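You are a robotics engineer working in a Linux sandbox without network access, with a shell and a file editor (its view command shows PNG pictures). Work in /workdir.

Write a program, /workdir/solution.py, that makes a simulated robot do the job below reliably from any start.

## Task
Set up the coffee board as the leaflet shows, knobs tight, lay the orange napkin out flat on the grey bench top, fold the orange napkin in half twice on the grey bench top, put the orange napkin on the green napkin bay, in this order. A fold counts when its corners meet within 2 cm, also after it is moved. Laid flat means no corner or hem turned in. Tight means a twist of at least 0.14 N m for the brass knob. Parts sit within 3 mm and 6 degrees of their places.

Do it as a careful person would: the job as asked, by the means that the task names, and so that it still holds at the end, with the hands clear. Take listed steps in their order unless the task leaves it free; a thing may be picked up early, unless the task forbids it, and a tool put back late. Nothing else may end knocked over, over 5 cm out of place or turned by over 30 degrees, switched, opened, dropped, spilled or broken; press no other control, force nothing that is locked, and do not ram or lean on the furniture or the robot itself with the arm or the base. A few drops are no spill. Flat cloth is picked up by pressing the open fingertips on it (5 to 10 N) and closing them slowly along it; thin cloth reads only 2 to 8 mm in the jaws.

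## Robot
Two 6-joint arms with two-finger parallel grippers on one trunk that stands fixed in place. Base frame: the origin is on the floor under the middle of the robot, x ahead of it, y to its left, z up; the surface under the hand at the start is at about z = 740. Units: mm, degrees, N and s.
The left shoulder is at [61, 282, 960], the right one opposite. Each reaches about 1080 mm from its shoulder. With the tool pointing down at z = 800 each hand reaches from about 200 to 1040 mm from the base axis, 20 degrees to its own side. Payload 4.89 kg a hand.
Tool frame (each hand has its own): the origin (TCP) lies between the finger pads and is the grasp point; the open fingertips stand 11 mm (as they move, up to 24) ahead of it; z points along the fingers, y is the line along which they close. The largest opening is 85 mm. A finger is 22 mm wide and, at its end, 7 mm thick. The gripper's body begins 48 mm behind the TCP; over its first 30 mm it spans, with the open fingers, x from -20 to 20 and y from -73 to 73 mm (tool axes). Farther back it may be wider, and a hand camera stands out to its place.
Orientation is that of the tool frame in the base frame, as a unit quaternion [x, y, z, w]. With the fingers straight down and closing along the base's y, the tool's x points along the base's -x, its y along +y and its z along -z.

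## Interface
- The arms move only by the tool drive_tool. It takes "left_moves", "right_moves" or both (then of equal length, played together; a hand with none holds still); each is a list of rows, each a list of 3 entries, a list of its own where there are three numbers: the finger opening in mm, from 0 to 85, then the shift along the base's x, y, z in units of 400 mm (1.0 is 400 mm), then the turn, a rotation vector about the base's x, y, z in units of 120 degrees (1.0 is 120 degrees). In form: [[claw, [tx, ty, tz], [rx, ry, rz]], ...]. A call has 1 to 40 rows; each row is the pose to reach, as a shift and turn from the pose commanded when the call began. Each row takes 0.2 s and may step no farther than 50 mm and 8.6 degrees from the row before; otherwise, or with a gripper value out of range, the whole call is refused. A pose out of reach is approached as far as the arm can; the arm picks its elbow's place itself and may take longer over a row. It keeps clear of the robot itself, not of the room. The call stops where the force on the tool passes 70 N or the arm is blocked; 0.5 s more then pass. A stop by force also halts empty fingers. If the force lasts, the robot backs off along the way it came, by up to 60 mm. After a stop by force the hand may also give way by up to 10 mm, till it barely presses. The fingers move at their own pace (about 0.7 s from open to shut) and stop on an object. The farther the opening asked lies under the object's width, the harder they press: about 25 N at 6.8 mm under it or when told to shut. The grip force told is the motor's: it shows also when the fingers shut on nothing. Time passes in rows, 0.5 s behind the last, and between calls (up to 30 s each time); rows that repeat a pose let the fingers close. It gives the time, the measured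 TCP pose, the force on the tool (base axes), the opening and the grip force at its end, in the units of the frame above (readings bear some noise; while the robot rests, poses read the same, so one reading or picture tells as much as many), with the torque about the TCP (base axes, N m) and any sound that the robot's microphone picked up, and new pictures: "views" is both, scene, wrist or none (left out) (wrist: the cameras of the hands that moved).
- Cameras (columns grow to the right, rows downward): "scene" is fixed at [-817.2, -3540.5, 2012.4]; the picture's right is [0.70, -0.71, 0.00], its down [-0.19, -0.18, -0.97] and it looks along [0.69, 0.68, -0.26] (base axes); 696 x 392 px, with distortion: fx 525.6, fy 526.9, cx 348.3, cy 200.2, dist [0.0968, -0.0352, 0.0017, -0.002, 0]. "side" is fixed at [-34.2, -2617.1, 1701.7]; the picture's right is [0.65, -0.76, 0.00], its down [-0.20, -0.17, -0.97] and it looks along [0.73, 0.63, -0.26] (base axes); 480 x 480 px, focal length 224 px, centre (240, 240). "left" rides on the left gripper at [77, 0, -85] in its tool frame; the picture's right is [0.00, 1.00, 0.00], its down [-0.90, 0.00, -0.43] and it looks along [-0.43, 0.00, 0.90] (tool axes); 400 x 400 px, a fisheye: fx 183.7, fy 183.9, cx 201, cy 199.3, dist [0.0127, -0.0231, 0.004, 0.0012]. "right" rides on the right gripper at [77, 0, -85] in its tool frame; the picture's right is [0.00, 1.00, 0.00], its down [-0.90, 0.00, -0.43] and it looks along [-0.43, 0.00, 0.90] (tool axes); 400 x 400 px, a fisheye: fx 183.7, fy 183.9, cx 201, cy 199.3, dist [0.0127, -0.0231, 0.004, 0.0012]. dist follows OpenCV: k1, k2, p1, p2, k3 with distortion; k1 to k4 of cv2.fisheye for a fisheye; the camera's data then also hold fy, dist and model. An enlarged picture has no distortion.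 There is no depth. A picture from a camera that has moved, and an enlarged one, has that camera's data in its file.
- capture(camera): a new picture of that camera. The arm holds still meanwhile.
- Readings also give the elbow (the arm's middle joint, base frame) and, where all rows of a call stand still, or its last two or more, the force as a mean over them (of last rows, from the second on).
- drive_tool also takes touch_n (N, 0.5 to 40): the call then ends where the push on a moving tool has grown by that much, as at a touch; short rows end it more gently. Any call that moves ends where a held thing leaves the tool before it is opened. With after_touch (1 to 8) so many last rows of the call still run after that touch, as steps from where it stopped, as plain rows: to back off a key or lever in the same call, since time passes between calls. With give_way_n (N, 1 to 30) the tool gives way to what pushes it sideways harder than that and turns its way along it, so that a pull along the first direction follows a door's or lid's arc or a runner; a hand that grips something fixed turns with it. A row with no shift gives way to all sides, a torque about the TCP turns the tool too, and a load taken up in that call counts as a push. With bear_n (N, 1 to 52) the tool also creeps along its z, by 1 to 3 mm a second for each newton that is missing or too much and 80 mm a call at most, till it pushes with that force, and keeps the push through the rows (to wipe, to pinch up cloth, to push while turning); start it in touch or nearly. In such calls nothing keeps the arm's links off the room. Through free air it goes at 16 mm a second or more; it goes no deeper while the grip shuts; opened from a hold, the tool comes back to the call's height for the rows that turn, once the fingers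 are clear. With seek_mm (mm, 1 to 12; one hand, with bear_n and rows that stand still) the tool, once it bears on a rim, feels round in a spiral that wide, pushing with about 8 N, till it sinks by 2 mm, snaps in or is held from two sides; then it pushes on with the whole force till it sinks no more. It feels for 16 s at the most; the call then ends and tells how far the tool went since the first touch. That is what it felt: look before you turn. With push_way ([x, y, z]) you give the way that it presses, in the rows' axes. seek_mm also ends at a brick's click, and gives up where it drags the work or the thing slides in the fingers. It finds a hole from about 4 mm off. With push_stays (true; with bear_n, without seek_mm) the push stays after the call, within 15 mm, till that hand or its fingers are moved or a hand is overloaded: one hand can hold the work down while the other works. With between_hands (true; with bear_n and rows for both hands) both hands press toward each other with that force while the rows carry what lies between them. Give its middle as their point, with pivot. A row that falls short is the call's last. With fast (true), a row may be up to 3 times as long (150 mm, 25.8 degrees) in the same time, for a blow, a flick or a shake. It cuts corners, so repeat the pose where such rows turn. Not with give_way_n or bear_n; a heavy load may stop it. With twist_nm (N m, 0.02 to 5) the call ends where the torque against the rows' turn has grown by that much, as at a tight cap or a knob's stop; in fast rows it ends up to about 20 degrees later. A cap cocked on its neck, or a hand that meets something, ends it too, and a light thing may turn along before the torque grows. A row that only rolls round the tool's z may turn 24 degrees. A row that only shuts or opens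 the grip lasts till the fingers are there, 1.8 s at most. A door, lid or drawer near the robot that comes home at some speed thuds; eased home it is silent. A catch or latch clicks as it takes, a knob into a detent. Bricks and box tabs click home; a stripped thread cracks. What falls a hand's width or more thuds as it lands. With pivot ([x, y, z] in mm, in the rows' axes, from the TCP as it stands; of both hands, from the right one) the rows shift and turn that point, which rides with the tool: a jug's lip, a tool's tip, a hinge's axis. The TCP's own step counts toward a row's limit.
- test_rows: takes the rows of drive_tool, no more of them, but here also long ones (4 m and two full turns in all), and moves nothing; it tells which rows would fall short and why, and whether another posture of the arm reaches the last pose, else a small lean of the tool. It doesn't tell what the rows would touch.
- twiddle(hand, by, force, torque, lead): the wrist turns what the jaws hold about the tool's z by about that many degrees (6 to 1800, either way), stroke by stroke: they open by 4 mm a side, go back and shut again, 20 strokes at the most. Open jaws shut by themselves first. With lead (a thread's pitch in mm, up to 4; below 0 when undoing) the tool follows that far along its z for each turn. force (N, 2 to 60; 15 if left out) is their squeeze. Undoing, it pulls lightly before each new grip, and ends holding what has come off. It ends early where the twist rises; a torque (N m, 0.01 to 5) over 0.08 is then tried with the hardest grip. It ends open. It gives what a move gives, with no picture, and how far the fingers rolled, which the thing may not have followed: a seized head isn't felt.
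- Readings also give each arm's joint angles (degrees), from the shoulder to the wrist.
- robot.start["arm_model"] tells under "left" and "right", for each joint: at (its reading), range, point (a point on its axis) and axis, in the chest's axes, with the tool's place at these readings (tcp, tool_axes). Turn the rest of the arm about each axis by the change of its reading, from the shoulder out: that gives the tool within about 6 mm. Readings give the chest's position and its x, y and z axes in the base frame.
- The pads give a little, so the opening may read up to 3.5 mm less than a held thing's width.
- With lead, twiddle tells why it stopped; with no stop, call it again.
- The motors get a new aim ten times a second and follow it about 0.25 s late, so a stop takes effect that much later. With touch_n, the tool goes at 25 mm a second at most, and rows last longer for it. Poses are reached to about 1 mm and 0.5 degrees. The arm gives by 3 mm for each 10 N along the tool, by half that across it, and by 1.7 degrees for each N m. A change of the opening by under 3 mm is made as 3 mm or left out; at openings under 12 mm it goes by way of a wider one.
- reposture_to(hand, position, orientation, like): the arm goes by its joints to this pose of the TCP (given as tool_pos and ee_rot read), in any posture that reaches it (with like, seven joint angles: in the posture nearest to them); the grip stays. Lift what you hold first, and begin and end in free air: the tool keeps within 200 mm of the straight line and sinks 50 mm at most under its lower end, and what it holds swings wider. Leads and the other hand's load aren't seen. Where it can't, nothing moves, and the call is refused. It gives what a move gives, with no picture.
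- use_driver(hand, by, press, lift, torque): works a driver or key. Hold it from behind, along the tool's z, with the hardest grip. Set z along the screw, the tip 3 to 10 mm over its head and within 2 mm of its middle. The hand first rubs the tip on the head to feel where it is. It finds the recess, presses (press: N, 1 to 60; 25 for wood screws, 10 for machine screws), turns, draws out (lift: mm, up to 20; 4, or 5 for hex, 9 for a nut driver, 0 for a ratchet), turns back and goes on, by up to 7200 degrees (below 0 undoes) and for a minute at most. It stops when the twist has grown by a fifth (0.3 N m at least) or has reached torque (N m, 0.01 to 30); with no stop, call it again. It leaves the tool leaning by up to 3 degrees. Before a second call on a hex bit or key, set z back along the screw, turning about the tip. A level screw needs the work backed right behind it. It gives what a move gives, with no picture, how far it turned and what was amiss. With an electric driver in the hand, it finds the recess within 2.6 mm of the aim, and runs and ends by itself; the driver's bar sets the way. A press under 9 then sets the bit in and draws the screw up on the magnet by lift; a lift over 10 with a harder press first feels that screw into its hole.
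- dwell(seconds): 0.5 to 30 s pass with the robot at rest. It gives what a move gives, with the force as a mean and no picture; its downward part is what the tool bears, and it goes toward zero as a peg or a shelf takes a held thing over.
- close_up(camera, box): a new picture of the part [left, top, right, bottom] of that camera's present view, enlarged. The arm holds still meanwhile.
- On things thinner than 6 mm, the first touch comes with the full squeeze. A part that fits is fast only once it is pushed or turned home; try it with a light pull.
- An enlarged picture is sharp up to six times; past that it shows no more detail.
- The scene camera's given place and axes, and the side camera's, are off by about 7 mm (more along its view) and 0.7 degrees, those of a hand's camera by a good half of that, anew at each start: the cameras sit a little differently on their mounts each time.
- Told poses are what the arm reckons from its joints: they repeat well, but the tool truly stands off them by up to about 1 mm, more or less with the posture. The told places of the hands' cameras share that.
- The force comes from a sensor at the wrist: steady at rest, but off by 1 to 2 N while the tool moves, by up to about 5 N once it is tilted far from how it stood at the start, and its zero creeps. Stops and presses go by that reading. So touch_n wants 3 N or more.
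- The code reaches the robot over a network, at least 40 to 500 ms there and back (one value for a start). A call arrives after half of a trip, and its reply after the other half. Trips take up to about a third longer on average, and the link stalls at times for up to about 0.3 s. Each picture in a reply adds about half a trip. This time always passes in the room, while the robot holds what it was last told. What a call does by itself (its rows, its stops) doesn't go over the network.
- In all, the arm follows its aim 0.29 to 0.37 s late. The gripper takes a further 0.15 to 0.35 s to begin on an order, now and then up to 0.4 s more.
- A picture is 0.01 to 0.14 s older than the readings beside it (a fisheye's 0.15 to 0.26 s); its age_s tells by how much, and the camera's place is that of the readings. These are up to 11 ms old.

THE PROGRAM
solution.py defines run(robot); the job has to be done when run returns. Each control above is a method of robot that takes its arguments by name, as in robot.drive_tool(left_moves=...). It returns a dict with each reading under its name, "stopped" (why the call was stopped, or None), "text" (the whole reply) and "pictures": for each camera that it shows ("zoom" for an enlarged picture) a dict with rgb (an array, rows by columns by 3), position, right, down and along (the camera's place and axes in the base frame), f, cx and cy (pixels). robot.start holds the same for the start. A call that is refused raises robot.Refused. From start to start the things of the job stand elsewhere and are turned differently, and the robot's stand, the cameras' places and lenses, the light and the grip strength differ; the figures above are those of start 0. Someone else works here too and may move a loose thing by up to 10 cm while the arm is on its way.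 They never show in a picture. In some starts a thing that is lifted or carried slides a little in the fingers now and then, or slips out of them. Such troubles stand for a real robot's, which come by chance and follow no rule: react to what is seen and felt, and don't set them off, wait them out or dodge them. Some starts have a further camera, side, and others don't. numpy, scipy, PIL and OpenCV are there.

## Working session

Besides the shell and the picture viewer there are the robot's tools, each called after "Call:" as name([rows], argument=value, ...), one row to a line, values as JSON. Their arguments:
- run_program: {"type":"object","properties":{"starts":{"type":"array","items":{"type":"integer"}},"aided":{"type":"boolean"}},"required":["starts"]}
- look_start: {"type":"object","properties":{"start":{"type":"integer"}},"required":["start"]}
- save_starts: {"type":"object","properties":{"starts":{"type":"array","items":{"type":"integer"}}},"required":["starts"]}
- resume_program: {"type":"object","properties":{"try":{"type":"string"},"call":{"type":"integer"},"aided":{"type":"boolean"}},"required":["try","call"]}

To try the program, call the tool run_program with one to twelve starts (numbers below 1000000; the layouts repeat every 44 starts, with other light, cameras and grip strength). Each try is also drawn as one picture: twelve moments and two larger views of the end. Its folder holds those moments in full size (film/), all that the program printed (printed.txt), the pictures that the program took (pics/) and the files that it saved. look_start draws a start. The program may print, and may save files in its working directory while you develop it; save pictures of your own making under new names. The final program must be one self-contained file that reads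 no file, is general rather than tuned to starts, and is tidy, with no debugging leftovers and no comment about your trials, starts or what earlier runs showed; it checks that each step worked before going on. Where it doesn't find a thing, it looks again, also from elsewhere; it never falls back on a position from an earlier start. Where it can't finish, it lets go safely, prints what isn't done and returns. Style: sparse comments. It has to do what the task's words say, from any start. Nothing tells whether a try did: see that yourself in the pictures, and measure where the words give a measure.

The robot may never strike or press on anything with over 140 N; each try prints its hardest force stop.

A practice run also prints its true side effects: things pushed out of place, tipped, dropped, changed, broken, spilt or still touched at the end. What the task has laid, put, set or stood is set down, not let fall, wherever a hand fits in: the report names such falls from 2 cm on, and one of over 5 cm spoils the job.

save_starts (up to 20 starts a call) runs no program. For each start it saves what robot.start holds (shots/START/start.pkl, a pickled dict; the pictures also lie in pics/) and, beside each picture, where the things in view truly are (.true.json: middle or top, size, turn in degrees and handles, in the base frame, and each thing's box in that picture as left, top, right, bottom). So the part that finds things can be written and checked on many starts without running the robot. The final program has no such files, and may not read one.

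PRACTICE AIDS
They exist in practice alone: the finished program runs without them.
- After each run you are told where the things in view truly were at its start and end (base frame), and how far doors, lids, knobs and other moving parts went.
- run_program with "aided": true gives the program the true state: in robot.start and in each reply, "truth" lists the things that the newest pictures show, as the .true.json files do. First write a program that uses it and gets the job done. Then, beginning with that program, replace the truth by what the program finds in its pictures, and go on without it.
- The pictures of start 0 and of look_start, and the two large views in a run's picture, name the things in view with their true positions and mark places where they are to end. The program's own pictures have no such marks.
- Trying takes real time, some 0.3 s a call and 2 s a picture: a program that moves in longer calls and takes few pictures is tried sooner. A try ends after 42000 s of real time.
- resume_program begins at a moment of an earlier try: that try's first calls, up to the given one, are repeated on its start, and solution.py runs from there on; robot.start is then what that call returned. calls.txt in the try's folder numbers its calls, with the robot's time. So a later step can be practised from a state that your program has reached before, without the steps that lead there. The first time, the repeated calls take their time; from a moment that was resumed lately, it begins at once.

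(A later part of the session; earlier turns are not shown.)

```bash
cd /workdir && cat src/a_core.py src/b_view.py
```

```text
"""Sets up the coffee board, then flattens, folds and stows the napkin, by wrist cameras and touch."""
import itertools
import re

import cv2
import numpy as np
from scipy import ndimage, optimize
from scipy.spatial.transform import Rotation as Rot

UP = np.array([0.0, 0.0, 1.0])
DOWN = Rot.from_quat([0, 1, 0, 0])
LENS = np.array([77.0, 0.0, -85.0])
BENCH = 740.0


class Trouble(Exception):
    """A step did not work, but may if it is tried again."""


class Lost(Exception):
    """The job cannot be finished."""


# ---------------------------------------------------------------- geometry

def norm(v):
    return np.linalg.norm(v, axis=-1)


def unit(v):
    v = np.asarray(v, float)
    return v / (norm(v)[..., None] + 1e-12)


def wrap(angle, period=360.0):
    return (angle + period / 2) % period - period / 2


def heading(v):
    return np.degrees(np.arctan2(v[1], v[0]))


def way(angle):
    a = np.radians(angle)
    return np.stack([np.cos(a), np.sin(a), np.zeros_like(a)], -1)


def at(p, z):
    return np.array([p[0], p[1], z], float)


def spin(angle):
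    return Rot.from_euler("z", angle, degrees=True)


def frame(yaw, tilt=0.0, roll=0.0):
    """Tool orientation: the camera faces yaw, and the fingers lean that way by tilt."""
    return spin(yaw) * Rot.from_euler("y", -tilt, degrees=True) * DOWN * spin(roll)


# ---------------------------------------------------------------- arms

def tip(opening):
    """How far the fingertips stand ahead of the TCP."""
    return np.sqrt(57.15 ** 2 - (opening / 2 - 5) ** 2) - 32.2


class Hand:
    def __init__(self, bot, name):
        self.bot, self.name = bot, name
        self.side = 1 if name == "left" else -1
        model = bot.now["arm_model"][name]
        point, axis = np.array(model["point"]), np.array(model["axis"])
        self.base = point[0] + np.array(bot.now["chest position"])
        flat = point - np.outer(point @ axis[1], axis[1])
        self.span = norm(flat[3] - flat[1]) + norm(flat[4] - flat[3])
        self.offset = abs((point[6] - point[0]) @ axis[1])
        self.link = abs((point[6] - point[5]) @ axis[5])
        self.length = abs((np.array(model["tcp"]) - point[5]) @ axis[6])
        self.turn = np.array([heading(self.rot.apply([-1, 0, 0])), 0.0, 0.0])
        self.claw = 85.0
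        self.mount, self.white = np.zeros(6), None

    @property
    def pos(self):
        return np.array(self.bot.now[self.name + "_tool_pos"], float)

    @property
    def rot(self):
        return Rot.from_quat(self.bot.now[self.name + "_ee_rot"])

    @property
    def width(self):
        return self.bot.now[self.name + "_gripper_width"]

    @property
    def force(self):
        return np.array(self.bot.now[self.name + "_contact_force"], float)

    @property
    def other(self):
        return self.bot.right if self.side > 0 else self.bot.left

    def posture(self, pos, rot):
        """Reach to spare (mm), last joint's angle, wrist's side bend and the first wrist joint's place."""
        x, _, z = rot.as_matrix().T
        wrist = pos - self.length * z - self.base
        swing = heading(wrist) + self.side * np.degrees(np.arcsin(min(1.0, self.offset / norm(wrist[:2]))))
        ahead, across = way(swing), way(swing + 90)
        link = unit(np.cross(z, across))
        joint = wrist - self.link * link
        stretch = np.hypot(joint @ ahead, joint[2])
        roll = np.degrees(np.arctan2(np.cross(-link, x) @ z, -link @ x))
        bend = np.degrees(np.arcsin(z @ across))
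        return min(self.span - stretch, stretch - 230), roll, bend, self.base + joint - (joint @ across) * across

    def reaches(self, pos, turn, spare=6.0):
        slack, roll, bend, _ = self.posture(np.asarray(pos, float), frame(*turn))
        return slack > spare and abs(roll) < 170 and abs(bend) < 62

    def unwound(self, start, turn0, pos, turn):
        """The yaw to turn to, counted the way round that the last joint allows."""
        best = None
        for extra in (0, 360, -360):
            goal = np.array([turn0[0] + wrap(turn[0] - turn0[0]) + extra, turn[1], turn[2]])
            rolls = [self.posture(start + (pos - start) * s, frame(*(turn0 + (goal - turn0) * s)))[1]
                     for s in np.linspace(0, 1, 9)]
            worst = np.abs(np.degrees(np.unwrap(np.radians(rolls)))).max()
            if best is None or worst < best[0] - 1:
                best = (worst, goal)
        return best[1]

    def plan(self, stops, step=48.0, rows=None):
        """Rows through the stops; a stop is (position, turn or None, opening or None)."""
        pos, turn, out = self.pos, self.turn.copy(), []
        lag = (self.rot * frame(*turn).inv()).as_rotvec()
        for k, stop in enumerate(stops):
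            goal, aim, claw = (list(stop) + [None, None])[:3]
            goal = pos if goal is None else np.asarray(goal, float)
            aim = turn if aim is None else self.unwound(pos, turn, goal, (list(aim) + [0.0, 0.0])[:3])
            self.claw = self.claw if claw is None else float(np.clip(claw, 0, 85))
            change = np.abs(aim - turn)
            upright = max(abs(aim[1]), abs(turn[1])) < 1e-6 and norm(goal - pos) < 1e-6 and not lag.any()
            angle = np.hypot(change[0] + change[2], change[1]) + np.degrees(norm(lag))
            n = int(max(1, np.ceil(norm(goal - pos) / step), np.ceil(angle / (22 if upright else 8.3))))
            n = rows[k] if rows else n
            for s in np.arange(1, n + 1) / n:
                out.append((self.claw, pos + (goal - pos) * s,
                            Rot.from_rotvec(lag * (1 - s)) * frame(*(turn + (aim - turn) * s))))
            pos, turn, lag = goal, aim, np.zeros(3)
        self.turn = turn
        return out

    def go(self, *stops, step=48.0, **options):
        return self.bot.drive({self: self.plan(stops, step)}, **options)

    def shift(self, by, rows=1, claw=None, **options):
        """A straight move counted from the commanded pose, for use in contact."""
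        self.claw = self.claw if claw is None else float(np.clip(claw, 0, 85))
        moves = [[self.claw, list(np.asarray(by, float) * k / rows / 400), [0, 0, 0]] for k in range(1, rows + 1)]
        return self.bot.call("drive_tool", **{self.name + "_moves": moves}, **options)

    def grip(self, claw):
        self.shift([0, 0, 0], 2, claw)
        return self.width


class Bot:
    def __init__(self, robot):
        self.robot, self.now = robot, dict(robot.start)
        self.left, self.right = Hand(self, "left"), Hand(self, "right")
        self.hands = (self.left, self.right)

    def call(self, name, **arguments):
        try:
            reply = getattr(self.robot, name)(**arguments)
        except self.robot.Refused as refusal:
            raise Trouble(f"the robot refused {name}: {refusal}") from refusal
        self.now.update(reply)
        trace(self, name, arguments, reply)  #dev
        return reply

    def drive(self, plans, **options):
        """Plays planned rows of one or both hands, in as few calls as the limits allow."""
        base = {hand: (hand.pos, hand.rot) for hand in plans}
        total, first = max(len(rows) for rows in plans.values()), 0
        while True:
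            moves, last = {hand: [] for hand in plans}, first
            while last < total and last - first < 40:
                rows = {hand: rows[min(last, len(rows) - 1)] for hand, rows in plans.items()}
                turns = {hand: (row[2] * base[hand][1].inv()).as_rotvec(degrees=True) for hand, row in rows.items()}
                if max(norm(t) for t in turns.values()) > 168:
                    break
                for hand, row in rows.items():
                    moves[hand].append([row[0], list((row[1] - base[hand][0]) / 400), list(turns[hand] / 120)])
                last += 1
            reply = self.call("drive_tool", **{hand.name + "_moves": rows for hand, rows in moves.items()}, **options)
            if last >= total or reply["stopped"]:
                return reply
            base = {hand: rows[min(last, len(rows)) - 1][1:] for hand, rows in plans.items()}
            first = last

    def together(self, left, right, step=48.0, **options):
        """Both hands pass their stops at the same moments."""
        counts = []
        for k in range(1, len(left) + 1):
            lengths = []
            for hand, stops in zip(self.hands, (left, right)):
                kept = hand.turn, hand.claw
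                before = len(hand.plan(stops[:k - 1], step))
                hand.turn, hand.claw = kept
                lengths.append(len(hand.plan(stops[:k], step)) - before)
                hand.turn, hand.claw = kept
            counts.append(max(lengths))
        return self.drive({self.left: self.left.plan(left, rows=counts),
                           self.right: self.right.plan(right, rows=counts)}, **options)


# ---------------------------------------------------------------- pictures

class View:
    """A hand camera's picture, with the camera's place corrected by the measured mount error."""

    def __init__(self, picture, hand):
        self.data, self.hand = picture, hand
        self.rgb = np.asarray(picture["rgb"], np.float32)
        self.told = np.column_stack([picture[k] for k in ("right", "down", "along")])
        self.focal = np.array([picture["f"], picture.get("fy", picture["f"])])
        self.middle = np.array([picture["cx"], picture["cy"]]) - 0.5
        self.lens = picture["dist"] if picture.get("model") == "fisheye" else None
        self.tool = (hand.pos, hand.rot, hand.width)
        self.mounted(hand.mount)

    def mounted(self, mount):
        self.eye = np.asarray(self.data["position"], float) + self.told @ mount[:3]
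        self.axes = self.told @ Rot.from_rotvec(mount[3:], degrees=True).as_matrix()

    def bulge(self, angle):
        return 1 + sum(k * angle ** (2 * i + 2) for i, k in enumerate(self.lens))

    def project(self, points):
        local = (np.asarray(points, float) - self.eye) @ self.axes
        if self.lens is None:
            flat = local[..., :2] / np.maximum(local[..., 2:], 1e-3)
        else:
            radius = norm(local[..., :2]) + 1e-9
            angle = np.minimum(np.arctan2(radius, local[..., 2]), 1.5)
            flat = local[..., :2] * (angle * self.bulge(angle) / radius)[..., None]
        return flat * self.focal + self.middle

    def rays(self, pixels):
        flat = (np.asarray(pixels, float) - self.middle) / self.focal
        depth = np.ones(flat.shape[:-1])
        if self.lens is not None:
            radius = angle = norm(flat) + 1e-9
            for _ in range(6):
                angle = radius / self.bulge(angle)
            flat, depth = flat * (np.sin(angle) / radius)[..., None], np.cos(angle)
        return unit(np.concatenate([flat, depth[..., None]], -1) @ self.axes.T)

    def lift(self, pixels, z):
        rays = self.rays(pixels)
        return self.eye + rays * ((z - self.eye[2]) / np.minimum(rays[..., 2], -1e-3))[..., None]

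    def sample(self, pixels, image=None):
        grid = np.asarray(pixels, np.float32)
        flat = grid.reshape(grid.shape[0], -1, 2)
        image = self.rgb if image is None else image
        out = cv2.remap(image, flat[..., 0], flat[..., 1], cv2.INTER_LINEAR, borderMode=cv2.BORDER_REPLICATE)
        return out.reshape(grid.shape[:-1] + image.shape[2:])

    def inside(self, pixels, margin=2):
        size = np.array(self.rgb.shape[1::-1])
        ok = ((pixels >= margin) & (pixels <= size - 1 - margin)).all(-1)
        return ok if self.lens is None else ok & (norm(pixels - self.middle) < 0.48 * size[0])

    def shows(self, points):
        """Whether points are in the picture and not behind the hand's own fingers."""
        pos, rot, opening = self.tool
        eye, local = (self.eye - pos) @ rot.as_matrix(), (points - pos) @ rot.as_matrix()
        seen = self.inside(self.project(points), 4)
        for x in (12, 0, -12):
            cut = eye + (local - eye) * ((eye[0] - x) / np.maximum(eye[0] - local[..., 0], 1e-3))[..., None]
            out, back = np.abs(cut[..., 1]) - opening / 2, tip(opening) - cut[..., 2]
            finger = (back > -2) & (out > -1.5 - np.maximum(back - 38, 0)) & (out < np.clip(back, 15, 36))
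            seen &= (local[..., 0] > x) | ~(finger | (cut[..., 2] < -40))
        return seen

    def tones(self, points):
        """Lightness, redness and blueness as logarithms, against the bench's own colour."""
        colour = np.log((self.sample(self.project(points)) / self.hand.white + 0.04) / 1.04)
        return np.stack([colour.mean(-1), colour[..., 0] - colour[..., 1], colour[..., 2] - colour[..., 1]], -1)


class Grid:
    """A level raster over the bench: rows run along x, columns along y."""

    def __init__(self, low, high, pitch):
        self.low, self.pitch = np.array(low[:2], float), pitch
        self.shape = tuple(np.ceil((np.array(high[:2]) - self.low) / pitch).astype(int) + 1)

    @classmethod
    def around(cls, centre, reach, pitch):
        return cls(np.array(centre[:2]) - reach, np.array(centre[:2]) + reach, pitch)

    def points(self, z):
        cells = np.stack(np.meshgrid(*map(np.arange, self.shape), indexing="ij"), -1)
        return self.place(cells, z)

    def place(self, cells, z):
        xy = self.low + np.asarray(cells, float) * self.pitch
        return np.concatenate([xy, np.full(xy.shape[:-1] + (1,), z)], -1)

    def cells(self, points):
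        return (np.asarray(points, float)[..., :2] - self.low) / self.pitch

    def read(self, image, points, order=1):
        return ndimage.map_coordinates(image, np.moveaxis(self.cells(points), -1, 0), order=order, mode="nearest")


TONES = {
    "wood": ((-1.3, 0.2), (0.05, 0.42), (-0.95, -0.28)),
    "green": ((-3.0, -0.7), (-0.9, -0.18), (-0.5, 0.0)),
    "brown": ((-3.0, -0.8), (0.28, 0.7), (-0.62, -0.15)),
    "brass": ((-2.6, 0.2), (0.0, 0.85), (-2.2, -0.66)),
    "red": ((-2.2, -0.2), (0.55, 1.8), (-0.42, 0.15)),
    "orange": ((-2.4, 0.3), (0.27, 1.3), (-1.1, -0.2)),
    "blue": ((-1.3, 0.0), (-0.7, -0.13), (0.04, 0.4)),
    "black": ((-3.3, -0.8), (-0.1, 0.22), (-0.2, 0.12)),
    "dark": ((-3.0, -0.45), (0.03, 0.7), (-0.62, 0.0)),
    "dim": ((-1.4, -0.35), (-0.1, 0.15), (-0.17, 0.08)),
    "pale": ((-0.5, 0.4), (-0.08, 0.1), (-0.1, 0.12)),
    "plain": ((-1.3, 0.4), (-0.1, 0.13), (-0.2, 0.12)),
}


def likeness(tones, name):
    low, high = np.array(TONES[name]).T
    return np.clip(1 - (np.maximum(low - tones, tones - high) / [0.3, 0.07, 0.07]).max(-1), 0, 1)


def balance(view):
    """Takes the bench's colour from a wide picture."""
    points = Grid((520, -300), (950, 700), 6).points(BENCH)
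    colours = view.sample(view.project(points))[view.shows(points)]
    view.hand.white = np.median(colours[colours.min(1) >= np.percentile(colours.min(1), 45)], 0)


def picture(hand):
    return View(hand.bot.call("capture", camera=hand.name)["pictures"][hand.name], hand)


def close_up(hand, points):
    """An enlarged picture that takes in the given points."""
    start = hand.bot.robot.start
    first = start["pictures"][hand.name]
    carry = hand.rot * Rot.from_quat(start[hand.name + "_ee_rot"]).inv()
    data = dict(first, position=hand.pos + carry.apply(first["position"] - np.array(start[hand.name + "_tool_pos"])),
                **{k: carry.apply(first[k]) for k in ("right", "down", "along")})
    wide = View(data, hand)
    pixels = wide.project(np.reshape(points, (-1, 3)))
    centre, half = (pixels.min(0) + pixels.max(0)) / 2, max(np.ptp(pixels, axis=0).max() / 2 + 2, 16)
    box = np.clip(np.r_[centre - half, centre + half], 0, wide.rgb.shape[0]).round().astype(int)
    if min(box[2:] - box[:2]) < 12:
        raise Trouble("the place to look at is out of the camera's view")
    return View(hand.bot.call("close_up", camera=hand.name, box=box.tolist())["pictures"]["zoom"], hand)


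def dots(xs, ys, z):
    return [(x, y, z) for x in xs for y in ys]


def ring(centre, radius, count=12):
    return np.asarray(centre, float) + radius * way(np.arange(count) * 360.0 / count)
```

```bash
cd /workdir && cat src/h_cloth.py dev/cx.py dev/c6.py dev/shim.py dev/mk.sh
```

```text
# ---------------------------------------------------------------- handling cloth

SIDE = 270.0


def fingertips(point, height=0.0, tilt=0.0, yaw=0.0, opening=0.0):
    """The TCP that puts the fingertips this high over a point of the bench."""
    return at(point, BENCH + height + 11 * abs(np.sin(np.radians(tilt)))) - frame(yaw, tilt).apply(tip(opening) * UP)


def bulk(hand, pos, turn, opening):
    """The hand, wrist and forearm as balls (x, y, z, radius)."""
    rot, half = frame(*turn), opening / 2
    balls = np.array([(0, 0, 10, 14 + half), (0, 0, -35, 36 + half), (0, 32, -70, 40), (0, -32, -70, 40), (-35, 0, -100, 28),
                      (45, 0, -100, 28), (80, 0, -100, 26), (0, 0, -150, 48), (0, 0, -hand.length, 64)], float)
    balls[:, :3] = rot.apply(balls[:, :3]) + pos
    joint = hand.posture(pos, rot)[3]
    back = unit(hand.base + 450 * UP - joint)
    arm = [(*point, 62) for point in ((joint + balls[-1, :3]) / 2, joint, joint + 110 * back, joint + 220 * back)]
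    return np.r_[balls, arm]


def hands_apart(poses, opening):
    """The gap between the two arms in these poses."""
    a, b = (bulk(hand, pos, turn, opening) for hand, (pos, turn) in poses.items())
    return (norm(a[:, None, :3] - b[:, :3]) - a[:, None, 3] - b[:, 3]).min()


def drive_all(bot, stops, **options):
    if len(stops) == 2:
        return bot.together(stops[bot.left], stops[bot.right], **options)
    (hand, own), = stops.items()
    return hand.go(*own, **options)


def squeeze(hands, openings, **options):
    """Works the fingers through these openings while the hands stay where they are."""
    for hand in hands:
        hand.claw = float(openings[-1])
    rows = [[float(opening), [0, 0, 0], [0, 0, 0]] for opening in openings]
    return hand.bot.call("drive_tool", **{hand.name + "_moves": rows for hand in hands}, **options)


def has_cloth(hand):
    return hand.claw == 0 and 0.7 < hand.width < 14


def pinch(scene, nips, opening, force=7, by=6):
    """Presses the open fingertips on the cloth and closes them along it; nips gives each hand its point and yaw."""
    for hand in sorted(nips, key=lambda hand: hand.side):
        point, yaw = nips[hand]
        if norm((hand.pos - point)[:2]) > 30 or abs(wrap(hand.turn[0] - yaw)) > 30:
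            travel(scene, hand, fingertips(point, 70), (yaw, 0), opening)
    guarded(drive_all(scene.bot, {hand: [(fingertips(point, 25), (yaw, 0), opening), (fingertips(point, 4, opening=opening),), (None,)]
                                  for hand, (point, yaw) in nips.items()}, step=25))
    squeeze(nips, [opening] * 4 + list(np.arange(opening - by, 0, -by)) + [0, 0], bear_n=force)
    drive_all(scene.bot, {hand: [(hand.pos + 14 * UP,), (None,)] for hand in nips}, step=7)
    return [hand for hand in nips if has_cloth(hand)]


def let_go(hands, opening=20.0):
    squeeze(hands, [opening] * 3)
    drive_all(hands[0].bot, {hand: [(hand.pos + 20 * UP,), (hand.pos + 70 * UP,)] for hand in hands}, step=20)


def span(bot):
    """Middle, facing and distance of the two hands."""
    across = at(bot.left.pos - bot.right.pos, 0)
    return (bot.left.pos + bot.right.pos) / 2, heading(across) - 90, norm(across)


def carry(bot, stops, step=35.0, **options):
    """Moves the cloth between the hands through stops (middle, fingertip height, facing, distance)."""
    middle, facing, apart = span(bot)
    now, paths, first = np.r_[middle[:2], middle[2] - tip(0) - BENCH, facing, apart], {hand: [] for hand in bot.hands}, facing
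    for middle, height, facing, apart in stops:
        goal = np.r_[middle[:2], height, now[3] + wrap(facing - now[3]), apart]
        count = int(abs(goal[3] - now[3]) / 12) + 1
        for state in np.linspace(now, goal, count + 1)[1:]:
            for hand in bot.hands:
                point = at(state, 0) + hand.side * state[4] / 2 * way(state[3] + 90)
                paths[hand].append((fingertips(point, state[2]), (hand.turn[0] + state[3] - first, 0)))
        now = goal
    return drive_all(bot, paths, step=step, **options)
def nap(b,tag=''):
    if not true(b,'orange napkin'): picture(b.right)
    if not true(b,'orange napkin'): picture(b.left)
    t=true(b,'orange napkin')[0]; C=np.array(t['own_corners'],float)
    if tag: log(tag,'t',int(b.now['time']),str((C-[0,0,740]).astype(int).tolist()).replace(' ',''),'sides',*norm(C-np.roll(C,-1,0)).round().astype(int),'open',t['lies_open'],'top',int(t['top_z']-740))
    return C
SH=[0]
def save(im,tag):
    cv2.putText(im,tag,(2,20),0,.7,(0,0,0),2); SH[0]+=1; cv2.imwrite(f's{SH[0]:02d}.png',im)
def mark(v,c,tag,reach=200):
    b=v.hand.bot; g=Grid.around(c,reach,reach/200); im=v.sample(v.project(g.points(741)))[::-1,::-1,::-1].astype(np.uint8).copy()
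    C=nap(b,tag); keep('nap',v,C)
    for i,p in enumerate(C):
        q=400-g.cells(v.lift(v.project(p),741))[::-1]; q=tuple(int(x) for x in q); cv2.circle(im,q,2,(255,0,0),-1); cv2.putText(im,f'{i}:{int(p[2]-740)}',q,0,.55,(255,0,0))
    save(im,f"{tag} {true(b,'orange napkin')[0]['lies_open']}"); return C
def shot(sc,c,tag,reach=200,h=None):
    h=h or sc.bot.right; park(sc,h.other); travel(sc,h,at(c,1060)+[35,0,0],(0,0),85)
    return mark(close_up(h,ring(at(c,740),reach)),c,tag,reach)
def peek(h,p,tag,r=35):
    v=close_up(h,np.r_[ring(p,r),[p+r*UP]]); save(v.rgb[::-1,::-1,::-1].astype(np.uint8).copy(),tag)
def ends(C):
    o=np.argsort(-C[:,0]); far=C[o[:2]]; near=C[o[2:]]; return far[np.argsort(-far[:,1])],near[np.argsort(-near[:,1])]
def run(robot):
    b,sc=restore(robot,STATES[11]); L,R=b.hands; X=425; yc=10; c=np.array([X+170,yc,740.])
    C=shot(sc,c,'init'); pair=[C[1],C[2]]
    V=[(27,6,44,0,7),(22,6,32,0,7),(30,10,54,0,7),(27,14,40,0,7),(22,22,36,45,7),(22,22,36,-45,7),(27,4,44,0,10),(14,6,24,0,7),(27,6,44,0,5)]
    for it in range(9):
        e=unit(at(pair[0]-pair[1],0)); n=np.cross(e,UP); n=n*np.sign(n@(C.mean(0)-pair[0])); todo=[L,R]
        for k in range(5):
            al,ins,op,ang,f=var=V[(it+2*k)%9] if it else (20,8,50,20*k,7)
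            N={h:(p-h.side*e*al+n*ins,heading(e)-90+h.side*ang) for h,p in zip((L,R),pair)}
            gap=hands_apart({h:(fingertips(p),(y,0)) if h in todo else (h.pos,h.turn) for h,(p,y) in N.items()},op)
            if gap<5 and len(todo)==1:
                o=todo[0].other; o.go((o.pos+o.side*e*25+10*UP,)); continue
            if gap<5: log('tight',gap); return
            got=pinch(sc,{h:N[h] for h in todo},op,f); C=nap(b)
            log('  pinch',var,'gap',int(gap),*[f"{h.name} {h.width} {h.rot.inv().apply(C[norm(C-h.pos).argmin()]-h.pos+tip(0)*UP).round()}" for h in todo])
            todo=[h for h in todo if h not in got]
            if not todo: break
            pair=[C[norm(C-p).argmin()] for p in pair]
        if todo: let_go(b.hands); log('gave up'); return
        m,fa,W=span(b)
        r=carry(b,[(m,150,fa,W),((m+[X+40,yc,0])/2,300,fa/2,W),([X+40,yc],300,0,W)])
        r=b.call('drive_tool',**{h.name+'_moves':[[0,[0,h.side*k*2/400,0],[0,0,0]] for k in range(1,26)] for h in b.hands},touch_n=3)
        W2=span(b)[2]; C=nap(b); log('  taut',int(W),int(W2),L.force[1],R.force[1],L.width,R.width,'corner dist',[int(norm(C-h.pos+tip(0)*UP).min()) for h in b.hands],(r['stopped'] or '')[:20]); W=W2-6
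        pts=[(X-30,300),(X-30,215),(X+20,190),(X+235,30),(X+275,12),(X+305,3),(X+305,3)] if it%2 else [(X+10,275),(X+50,245),(X+250,40),(X+285,14),(X+315,3),(X+315,3)]
        r=carry(b,[([x,yc],z,0,W) for x,z in pts])
        if r['stopped']: log(r['stopped'][:60])
        let_go(b.hands); C=shot(sc,c,f'it{it}'); far,pair=ends(C)
        if norm(pair[0]-pair[1])<220:
            k=norm(C-np.roll(C,-1,0)).argmax(); pair=sorted([C[k],C[(k+1)%4]],key=lambda p:-p[1])
ARM={'left': {'at': [11.33, 13.51, 0.0, 89.94, 103.45, 90.0, 11.36], 'range': [[-170.0, 170.0], [-95.0, 112.0], [0.0, 0.0], [2.0, 164.0], [-66.0, 273.0], [-170.0, 170.0], [-175.0, 175.0]], 'point': [[60.0, 420.0, 0.0], [32.9, 284.7, 0.0], [32.9, 284.7, 0.0], [155.9, 393.6, 413.2], [529.8, 318.7, 322.1], [504.8, 194.2, 322.1], [602.9, 174.6, 222.1]], 'axis': [[0.0, 0.0, -1.0], [0.1965, 0.9805, 0.0], [0.0, 0.0, 0.0], [0.1965, 0.9805, 0.0], [-0.1965, -0.9805, 0.0], [0.9805, -0.1965, 0.0001], [-0.0001, 0.0001, 1.0]], 'slides': [False, False, False, False, False, False, False], 'tcp': [602.9, 174.5, 80.1], 'tool_axes': [[-1.0, -0.0005, -0.0001], [-0.0005, 1.0, -0.0001], [0.0001, -0.0001, -1.0]]}, 'right': {'at': [-1.73, 16.61, 0.0, 86.59, 103.27, 89.95, -1.7], 'range': [[-170.0, 170.0], [-95.0, 112.0], [0.0, 0.0], [2.0, 164.0], [-66.0, 273.0], [-170.0, 170.0], [-175.0, 175.0]], 'point': [[60.0, -420.0, 0.0], [64.2, -282.1, 0.0], [64.2, -282.1, 0.0], [181.7, -416.7, 407.3], [563.1, -428.2, 317.7], [567.0, -301.2, 317.7], [667.1, -304.2, 217.9]], 'axis': [[0.0, 0.0, 1.0], [0.0301, 0.9995, 0.0], [0.0, 0.0, 0.0], [0.0301, 0.9995, 0.0], [-0.0301, -0.9995, 0.0], [-0.9995, 0.0301, -0.0013], [0.0013, 0.0008, -1.0]], 'slides': [False, False, False, False, False, False, False], 'tcp': [667.2, -304.1, 75.8], 'tool_axes': [[-1.0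, 0.0005, -0.0013], [0.0005, 1.0, 0.0008], [0.0013, 0.0008, -1.0]]}}
class Shim:
    def __init__(s,robot):
        s.r=robot; st=dict(robot.start); pics={}
        for n in ('left','right'):
            rep=robot.capture(camera=n); st.update(rep); pics[n]=rep['pictures'][n]
        st['pictures']=pics; st.setdefault('arm_model',ARM); s.start=st
    def __getattr__(s,k): return getattr(s.r,k)
def resumed(robot):
    b=Bot(Shim(robot))
    for h in b.hands:
        h.claw=0.0 if h.width<9 else min(85.0,h.width); z=h.rot.apply(UP); h.turn[0]=heading(h.rot.apply([0,1,0]))-90
        h.turn[1]=round(np.degrees(np.arctan2(z@way(h.turn[0]),-z[2])))
    return b
def restore(robot,state):
    b=resumed(robot); sc=Scene(b); K={k.name:k for k in COUNTS}
    sc.things=[Thing(K[n],Place(p,y)) for n,p,y in state['things']]; sc.fronts=state['fronts']
    for h,(m,w) in zip(b.hands,state['hands']): h.mount=np.array(m); h.white=np.array(w)
    return b,sc
#!/bin/bash
# usage: mk.sh experiment.py  -> solution.py = src + dev helpers + experiment
cd /workdir; cat src/*.py dev/devhead.py "$@" > solution.py; python3 -c "import ast;ast.parse(open('/workdir/solution.py').read())"; date
```

```bash
cd /workdir && cat src/e_scene.py src/f_moves.py dev/devhead.py dev/s1.py
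```

```text
# ---------------------------------------------------------------- what stands where

class Thing:
    """A thing in its place; seat is its place on the board once it is fitted, held its place in the hand."""

    def __init__(self, kind, place):
        self.kind, self.place, self.seat, self.held, self.gripped = kind, place, None, None, None

    def gaps(self, points):
        """Level and upright distances of points from each of the thing's solids."""
        local, solids = self.place.local(points)[..., None, :], self.kind.solids
        beyond = np.abs(local[..., :2] - solids[:, :2]) - solids[:, 2:4]
        return norm(np.maximum(beyond, 0)) + np.minimum(beyond.max(-1), 0) - solids[:, 4], local[..., 2] - solids[:, 5]

    def silhouette(self, view):
        return cv2.convexHull(np.clip(view.project(self.place.world(self.kind.shell)), -4000, 4000).astype(np.int32))


def body(hand, pos, turn, opening):
    """Points on the underside of the hand and wrist."""
    half, end = opening / 2, tip(opening)
    finger = np.array([(11, half, end), (11, half + 7, end), (11, half + 13, end - 6), (13, half + 14, end - 38),
                       (15, half + 33, end - 47), (15, half + 32, end - 62), (14, 61 + half / 4.5, end - 85)])
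    points = [finger * [x, y, 1] for x in (1, 0, -1) for y in (1, -1)]
    points += [dots((-20, 20), (-20, 0, 20), -48), dots((-56, -40, 66, 82), (-15, 0, 15), -84),
               dots((96,), (-14, 14), -105), ring(-102 * UP, 38), ring(-190 * UP, 45, 8)]
    rot = frame(*turn)
    joint, wrist = hand.posture(pos, rot)[3], pos - rot.apply(hand.length * UP)
    shell = np.r_[ring(-35 * UP, 55, 6), [-68 * UP]]
    return np.concatenate([rot.apply(np.concatenate(points)) + pos, joint + shell, (joint + wrist) / 2 + shell])


def doubt(kind, shift=2.0, turn=3.0, rise=0.0, lean=0.0):
    return [shift, shift, rise, lean, lean, turn if kind.period else 0]


def borne_out(kind, place, view, expected):
    """Whether the picture shows the thing there; colours fade in the hand's shadow, so edges do for a known one."""
    edges, colours = support(kind.edges, place, view), colouring(kind, place, view)
    log('   check', kind.name, place.pos, round(place.yaw, 1), edges, colours)  #dev
    keep(kind.name.replace(' ', '_'), view, (place.pos, place.rot.as_quat()))  #dev
    if kind is LEAFLET:
        return edges > 0.4 and edges + colours > 0.95
    if kind is POST:
        return edges > 0.66
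    return edges > 0.61 and (expected or colours > 0.3) or kind is KNOB and min(edges, colours) > 0.44


def pinpoint(hand, kind, guess, reach, expected=False, view=None):
    """The exact place of a thing that should stand near the guess, or None."""
    view = view or close_up(hand, kind.hull(guess, reach / 2 + 3))
    extent = norm(kind.points[:, :2]).max()
    pitch = max(1.0, extent / 70)
    corners = view.lift(view.project(kind.hull(guess, reach + 14)), BENCH)
    corners = np.clip(corners, guess.pos - 500, guess.pos + 500)
    chart = Chart(view, Grid(corners.min(0), corners.max(0), pitch))
    spread = np.degrees(min(reach / extent, 0.75))
    yaws = guess.yaw + np.linspace(-spread, spread, 9) if kind.period else [guess.yaw]
    _, place = chart.search(kind, Grid.around(guess.pos, reach, pitch), guess.pos[2], yaws, 1)[0]
    if kind is MUG:
        _, place = chart.search(kind, Grid.around(place.pos, 2, pitch), guess.pos[2], np.arange(0, 360, 6.0), 1)[0]
    slack, reaches = doubt(kind, lean=1.0 * (kind is POST)), np.array([2, 1.2, 0.7, 0.5]) * pitch
    place = max((fit(kind.edges, start, [view], slack, reaches) for start in (place, Place(guess.pos, guess.yaw))),
                key=lambda place: support(kind.edges, place, view))
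    return place if borne_out(kind, place, view, expected) else None


class Scene:
    AREA = Grid((400, -480), (1120, 880), 3.0)

    def __init__(self, bot):
        self.bot, self.things, self.cloth, self.fronts = bot, [], np.zeros((0, 3)), []

    @property
    def front(self):
        if not self.fronts:
            raise Trouble("the bench's front edge was not found")
        return np.median(self.fronts)

    def all(self, kind):
        return [thing for thing in self.things if thing.kind is kind]

    def one(self, kind):
        if not self.all(kind):
            raise Trouble(f"the {kind.name} was not found")
        return self.all(kind)[0]

    def move_board(self, place):
        self.one(BOARD).place = place
        for thing in self.things:
            if thing.seat is not None:
                thing.place = place * thing.seat

    def missing(self):
        return [kind for kind, count in COUNTS.items() if len(self.all(kind)) < count]

    def room(self, spots, skip=()):
        """Level distance of bench spots from the nearest thing, the napkin and the front edge."""
        gaps = [thing.gaps(spots)[0].min(-1) for thing in self.things if thing not in skip]
        if len(self.cloth):
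            gaps.append(norm(spots[..., None, :2] - self.cloth[:, :2]).min(-1) - 12)
        return np.min(gaps + [spots[..., 0] - self.front - 25], 0)

    def room_for(self, thing, spots, yaw):
        """The gap that would be left round the thing if it stood at these spots."""
        centres, radius = thing.kind.discs
        return self.room(spots[..., None, :] + spin(yaw).apply(centres), [thing]).min(-1) - radius

    def crowding(self, points, skip=()):
        """How tight it is for points that come straight down to these places; infinite if they would touch."""
        if points[:, 2].min() < BENCH + 0.8:
            return np.inf
        cost = 0.0
        for thing in self.things:
            if thing not in skip and norm(thing.place.pos - points[0]) < thing.kind.radius + 380:
                level, upright = thing.gaps(points)
                gap = np.maximum(level, 4 * upright).min()
                cost += np.inf if gap < 2.5 else np.exp(-gap / 8)
        low = points[points[:, 2] < BENCH + 50]
        if len(low) and len(self.cloth):
            cost += 0.4 * np.exp(-norm(low[:, None, :2] - self.cloth[:, :2]).min() / 15)
        return cost

    def headroom(self, points, skip=(), margin=18):
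        """By how much the points must be raised to pass over everything near them."""
        need = BENCH + 75 - points[..., 2].min()
        for thing in self.things:
            if thing not in skip:
                level, upright = thing.gaps(points)
                need = max(need, np.where(level < margin, margin - upright, -np.inf).max())
        return need

    def open_to(self, view, points, skip=()):
        """Which points the picture shows, with no known thing before or behind them."""
        hidden = np.zeros(view.rgb.shape[:2], np.uint8)
        for thing in self.things:
            if thing not in skip:
                cv2.fillConvexPoly(hidden, thing.silhouette(view), 255)
        return view.shows(points) & (view.sample(view.project(points), cv2.dilate(hidden, np.ones((5, 5)))) == 0)

    def note_cloth(self, view):
        """Brings what is known of the napkin's place up to date."""
        grid = Grid(self.AREA.low - 40, (1000, 700), 4.0)
        points = grid.points(BENCH + 4)
        orange = self.open_to(view, points) & (likeness(view.tones(points), "orange") > 0.5)
        labels, _ = ndimage.label(ndimage.binary_opening(orange, iterations=2))
        areas = np.bincount(labels[labels > 0], minlength=1) * grid.pitch ** 2
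        kept = self.cloth[~self.open_to(view, self.cloth)] if len(self.cloth) else self.cloth
        self.cloth = np.r_[kept, points[::3, ::3][(areas[labels] > 3000)[::3, ::3]]]

    def note_front(self, view):
        """Finds the bench's front edge: the first long straight edge on the way to the robot."""
        xs, ys = np.arange(380.0, 580, 2), np.arange(-200.0, 200, 8) + view.eye[1]
        best = []
        for slope in np.linspace(-0.08, 0.08, 9):
            points = np.stack(np.broadcast_arrays(xs[:, None] + slope * (ys - ys.mean()), ys, BENCH), -1)
            step = norm(ndimage.gaussian_filter1d(view.tones(points), 1.0, axis=0, order=1))
            sharp = step - ndimage.median_filter(step, (11, 1)) > 0.012
            best.append((sharp & view.shows(points)).sum(1) / np.maximum(view.shows(points).sum(1), 25))
        share = np.max(best, 0)
        lines = xs[share > 0.75]
        if len(lines):
            self.fronts.append(lines[lines > lines.max() - 10].mean())

    def taken(self, kind, place, view):
        """Whether a likely place is merely a known thing, or a drawing on the leaflet."""
        for thing in self.things:
            if kind is LEAFLET:
                if thing.kind is BOARD and thing.place.local(place.pos)[1] < 105:
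                    return True
            elif thing.kind is LEAFLET:
                if cv2.pointPolygonTest(thing.silhouette(view), view.project(place.pos).tolist(), False) > 0:
                    return True
            elif thing.gaps(place.pos)[0].min() < 5 and not (thing.kind is HOLDER and place.pos[2] > BENCH + 3):
                return True
        return False

    def scan(self, hand, kinds=COUNTS):
        """Looks for whatever is still missing in what the hand's camera sees now."""
        view = picture(hand)
        if hand.white is None:
            balance(view)
        keep('scan', view)  #dev
        chart = Chart(view, Grid(self.AREA.low - 40, (1300, 930), 2.0))
        for kind in [kind for kind in self.missing() if kind in kinds]:
            yaws = np.arange(-115, -64, 5.0) if kind in (BOARD, LEAFLET) else [0.0] if kind is POST else None
            found = chart.search(kind, self.AREA, yaws=yaws, most=8)
            if kind is POST:
                found = [(1, holder.place * Place((x, 0, 6))) for holder in self.all(HOLDER) for x in (-28, 28)] + found
            found = [place for score, place in found if score > 0.15 and not self.taken(kind, place, view)]
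            for guess in found[:COUNTS[kind] + 1 + 2 * (kind is POST)]:
                if kind in self.missing() and not self.taken(kind, guess, view) and view.shows(kind.hull(guess)).mean() > 0.6:
                    place = pinpoint(hand, kind, guess, 6 if guess.pos[2] > BENCH else 14)
                    if place is not None and not self.taken(kind, place, view):
                        self.things.append(Thing(kind, place))
        self.note_cloth(view)
        if hand.mount.any():
            self.note_front(view)


# ---------------------------------------------------------------- moving about

def within_reach(hand, pos, turn):
    pos = np.array(pos, float)
    for _ in range(80):
        if hand.posture(pos, frame(*turn))[0] > 4:
            break
        pos += 5 * unit(at(hand.base - pos, 0)) * (1 if norm((pos - hand.base)[:2]) > 600 else -1)
    return pos


def guarded(reply):
    if reply["stopped"]:
        raise Trouble(f"a move was stopped: {reply['stopped']}")


def travel(scene, hand, goal, turn, opening=None, load=None):
    """Up, across and down to the goal, no higher than the things on the way demand; ends at rest."""
    start, goal = hand.pos, np.asarray(goal, float)
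    turn = hand.unwound(start, hand.turn, goal, (list(turn) + [0.0, 0.0])[:3])
    level = 0.0
    for s in np.linspace(0, 1, int(max(norm((goal - start)[:2]) / 15, np.abs(turn - hand.turn).max() / 10)) + 2):
        pos, lean = at(start + (goal - start) * s, 900), hand.turn + (turn - hand.turn) * s
        points = body(hand, pos, lean, max(hand.width, opening or 0))
        if load is not None:
            points = np.r_[points, load.kind.hull(Place(pos, frame(*lean)) * load.held)]
        level = max(level, 900 + scene.headroom(points, [load]))
    high = [at(start, max(level, start[2])), at(goal, max(level, goal[2]))]
    guarded(hand.go((within_reach(hand, high[0], hand.turn),), (within_reach(hand, high[1], turn), turn, opening),
                    (goal,), (None,), (None,)))


def park(scene, hand):
    """Takes a hand out of the other's way."""
    spot = np.array([430.0, 90 + hand.side * 560, 1010.0])
    if norm(hand.pos - spot) > 30:
        travel(scene, hand, spot, (0, 0), 85)


def look_over(scene, hand, spot, yaw=0.0, z=1080.0):
    """Holds the camera high over a spot, or as near to that as the arm reaches."""
    park(scene, hand.other)
    turn = (yaw, np.interp(spot[0], (600, 700), (0, 10)))
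    travel(scene, hand, within_reach(hand, at(spot, z) + 60 * way(yaw), turn), turn, 85)


def calibrate(scene, hand):
    """Finds how the camera really sits on the hand, from several views of the board."""
    board = scene.one(BOARD)
    park(scene, hand.other)
    middle, views = board.place.world([93, 0, 16]), []
    for yaw, offset in ((0, (-40, 60, 290)), (75, (10, 70, 190)), (150, (-70, 30, 240)), (-75, (-30, -110, 230)),
                        (0, (20, -90, 180)), (-150, (-90, -10, 210))):
        pos = within_reach(hand, middle + offset, (yaw, 0))
        if hand.reaches(pos, (yaw, 0), 0):
            travel(scene, hand, pos, (yaw, 0), 85)
            views.append(close_up(hand, ring(middle, 125)))
            keep('cal', views[-1])  #dev
    place = fit(BOARD.edges, board.place, views, [8, 8, 0, 0, 0, 2], (9, 7, 5, 4, 3, 2, 1.2, 0.8, 0.5), mount=True)
    log('calibrated', hand.name, hand.mount, place.pos, place.yaw, np.array([support(BOARD.edges, place, v) for v in views]))  #dev
    if np.median([support(BOARD.edges, place, view) for view in views]) < 0.7:
        hand.mount = np.zeros(6)
        return False
    board.place = place
    return True


def find_all(scene, kinds=COUNTS, near=None):
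    """Looks from one place after another until none of these kinds is missing."""
    left, right = scene.bot.hands
    spots = [(left, (700, 300), 0), (right, (780, -120), 0), (left, (600, 560), 20), (right, (620, -150), -20),
             (left, (620, 80), -20), (right, (850, 0), 50), (right, (850, -300), -50), (left, (800, 620), 40),
             (left, (520, 300), 0), (left, (560, 720), 0), (right, (520, -50), 0)]
    if near is not None:
        spots = [(left if near[1] > 60 else right, near, yaw) for yaw in (0, 60)] + spots
    for hand, spot, yaw in spots:
        if not set(kinds) & set(scene.missing()):
            break
        look_over(scene, hand, spot, yaw)
        scene.scan(hand, kinds)
    log('missing', [k.name for k in scene.missing() if k in kinds])  #dev


def survey(scene):
    scene.bot.together(*[[(at(hand.pos, max(hand.pos[2], 1060)), None, 85)] for hand in scene.bot.hands])
    find_all(scene, [BOARD, LEAFLET])
    for hand, spots in zip(scene.bot.hands, ([(580, 200), (580, 500)], [(580, -60), (800, -120)])):
        if not any(calibrate(scene, hand) for _ in range(2)):
            raise Trouble(f"the {hand.name} camera could not be checked against the board")
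        for spot in spots:
            look_over(scene, hand, spot)
            scene.scan(hand, [kind for kind in COUNTS if hand.side < 0 or kind not in (HOLDER, POST, KNOB)])
    find_all(scene)


# ---- dev only
import time as _time, pickle as _pickle
_T0=[None]
def log(*a):
    with open('log.txt','a') as f:
        with np.printoptions(precision=2,suppress=True,linewidth=200): print(*[round(x,2) if isinstance(x,float) else x for x in a],file=f)
_N=[0]
def trace(bot,name,args,reply):
    _N[0]+=1
    if _T0[0] is None: _T0[0]=_time.time()
    hs=[h for h in bot.hands if h.name+'_moves' in args or args.get('hand')==h.name or args.get('camera')==h.name]
    o={k:v for k,v in args.items() if not k.endswith('_moves')}
    extra=[l for l in reply['text'].split('\n') if not l.startswith(('time','left_','right_','chest','left joints','right joints'))]
    with open('trace.txt','a') as f:
        print(_N[0],f"t={bot.now['time']} rt={_time.time()-_T0[0]:.0f}",name,o,*[f"{h.name} {h.pos.tolist()} w={h.width} F={h.force.tolist()}" for h in hs if name!='close_up'],'STOP:'+str(reply['stopped']) if reply.get('stopped') else '',extra if name!='close_up' else '',file=f)
def true(bot,name):
    t=bot.now.get('truth'); 
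    if t is None: return []
    t=t['things'] if isinstance(t,dict) else t
    return [x for x in t if x['name']==name]
# ---- end dev
_K=[0]
def keep(tag,v,extra=None):
    _K[0]+=1
    with open(f'v{_K[0]:03d}_{tag}.pkl','wb') as f:
        _pickle.dump(dict(tag=tag,hand=v.hand.name,data=dict(v.data),tool=(v.tool[0],v.tool[1].as_quat(),v.tool[2]),extra=extra,mount=v.hand.mount,white=v.hand.white,call=_N[0]),f)
_NM={'coffee board':'board','coffee dripper':'dripper','mesh filter':'filter','enamel mug':'mug','sugar pot':'sugar pot','milk pot':'milk pot','small water glass':'glass','sugar pot lid':'lid','stand bridge':'bridge','stand post':'post','brass knob':'knob','post holder':'post holder','leaflet':'leaflet'}
def versus(bot,name,place):
    t=bot.now.get('truth')
    if t is None: return ''
    t=t['things'] if isinstance(t,dict) else t
    c=[x for x in t if _NM.get(x['name'])==name and 'centre' in x]
    if not c: return 'no truth'
    x=min(c,key=lambda x:norm(np.array(x['centre'])-place.pos)); p=at(x['centre'],x['foot_top_z'][0])
    if name=='mug': p=p-10.5*way(x['yaw']-90)
    return f"[err {np.round(place.pos-p,1).tolist()} yaw {wrap(place.yaw-x['yaw'],90 if name=='post' else 180):.1f} truetilt {x['tilt']}]"
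import traceback
def run(robot):
    b=Bot(robot); sc=Scene(b)
    try:
        survey(sc)
        log('front',sc.fronts,'t',b.now['time'])
        _pickle.dump([(t.kind.name,t.place.pos,t.place.yaw) for t in sc.things],open('things.pkl','wb'))
        set_up_board(sc)
        log('BOARD DONE',b.now['time'])
        _pickle.dump(dict(things=[(t.kind.name,t.place.pos,t.place.yaw) for t in sc.things],fronts=sc.fronts,cloth=sc.cloth,hands=[(h.mount,h.white) for h in b.hands]),open('state.pkl','wb'))
        log('STATE',repr(dict(things=[(t.kind.name,t.place.pos.round(2).tolist(),round(float(t.place.yaw),2)) for t in sc.things],fronts=[float(sc.front)],hands=[(h.mount.round(3).tolist(),h.white.tolist()) for h in b.hands])))
    except Exception as e: log('TROUBLE',traceback.format_exc())
```

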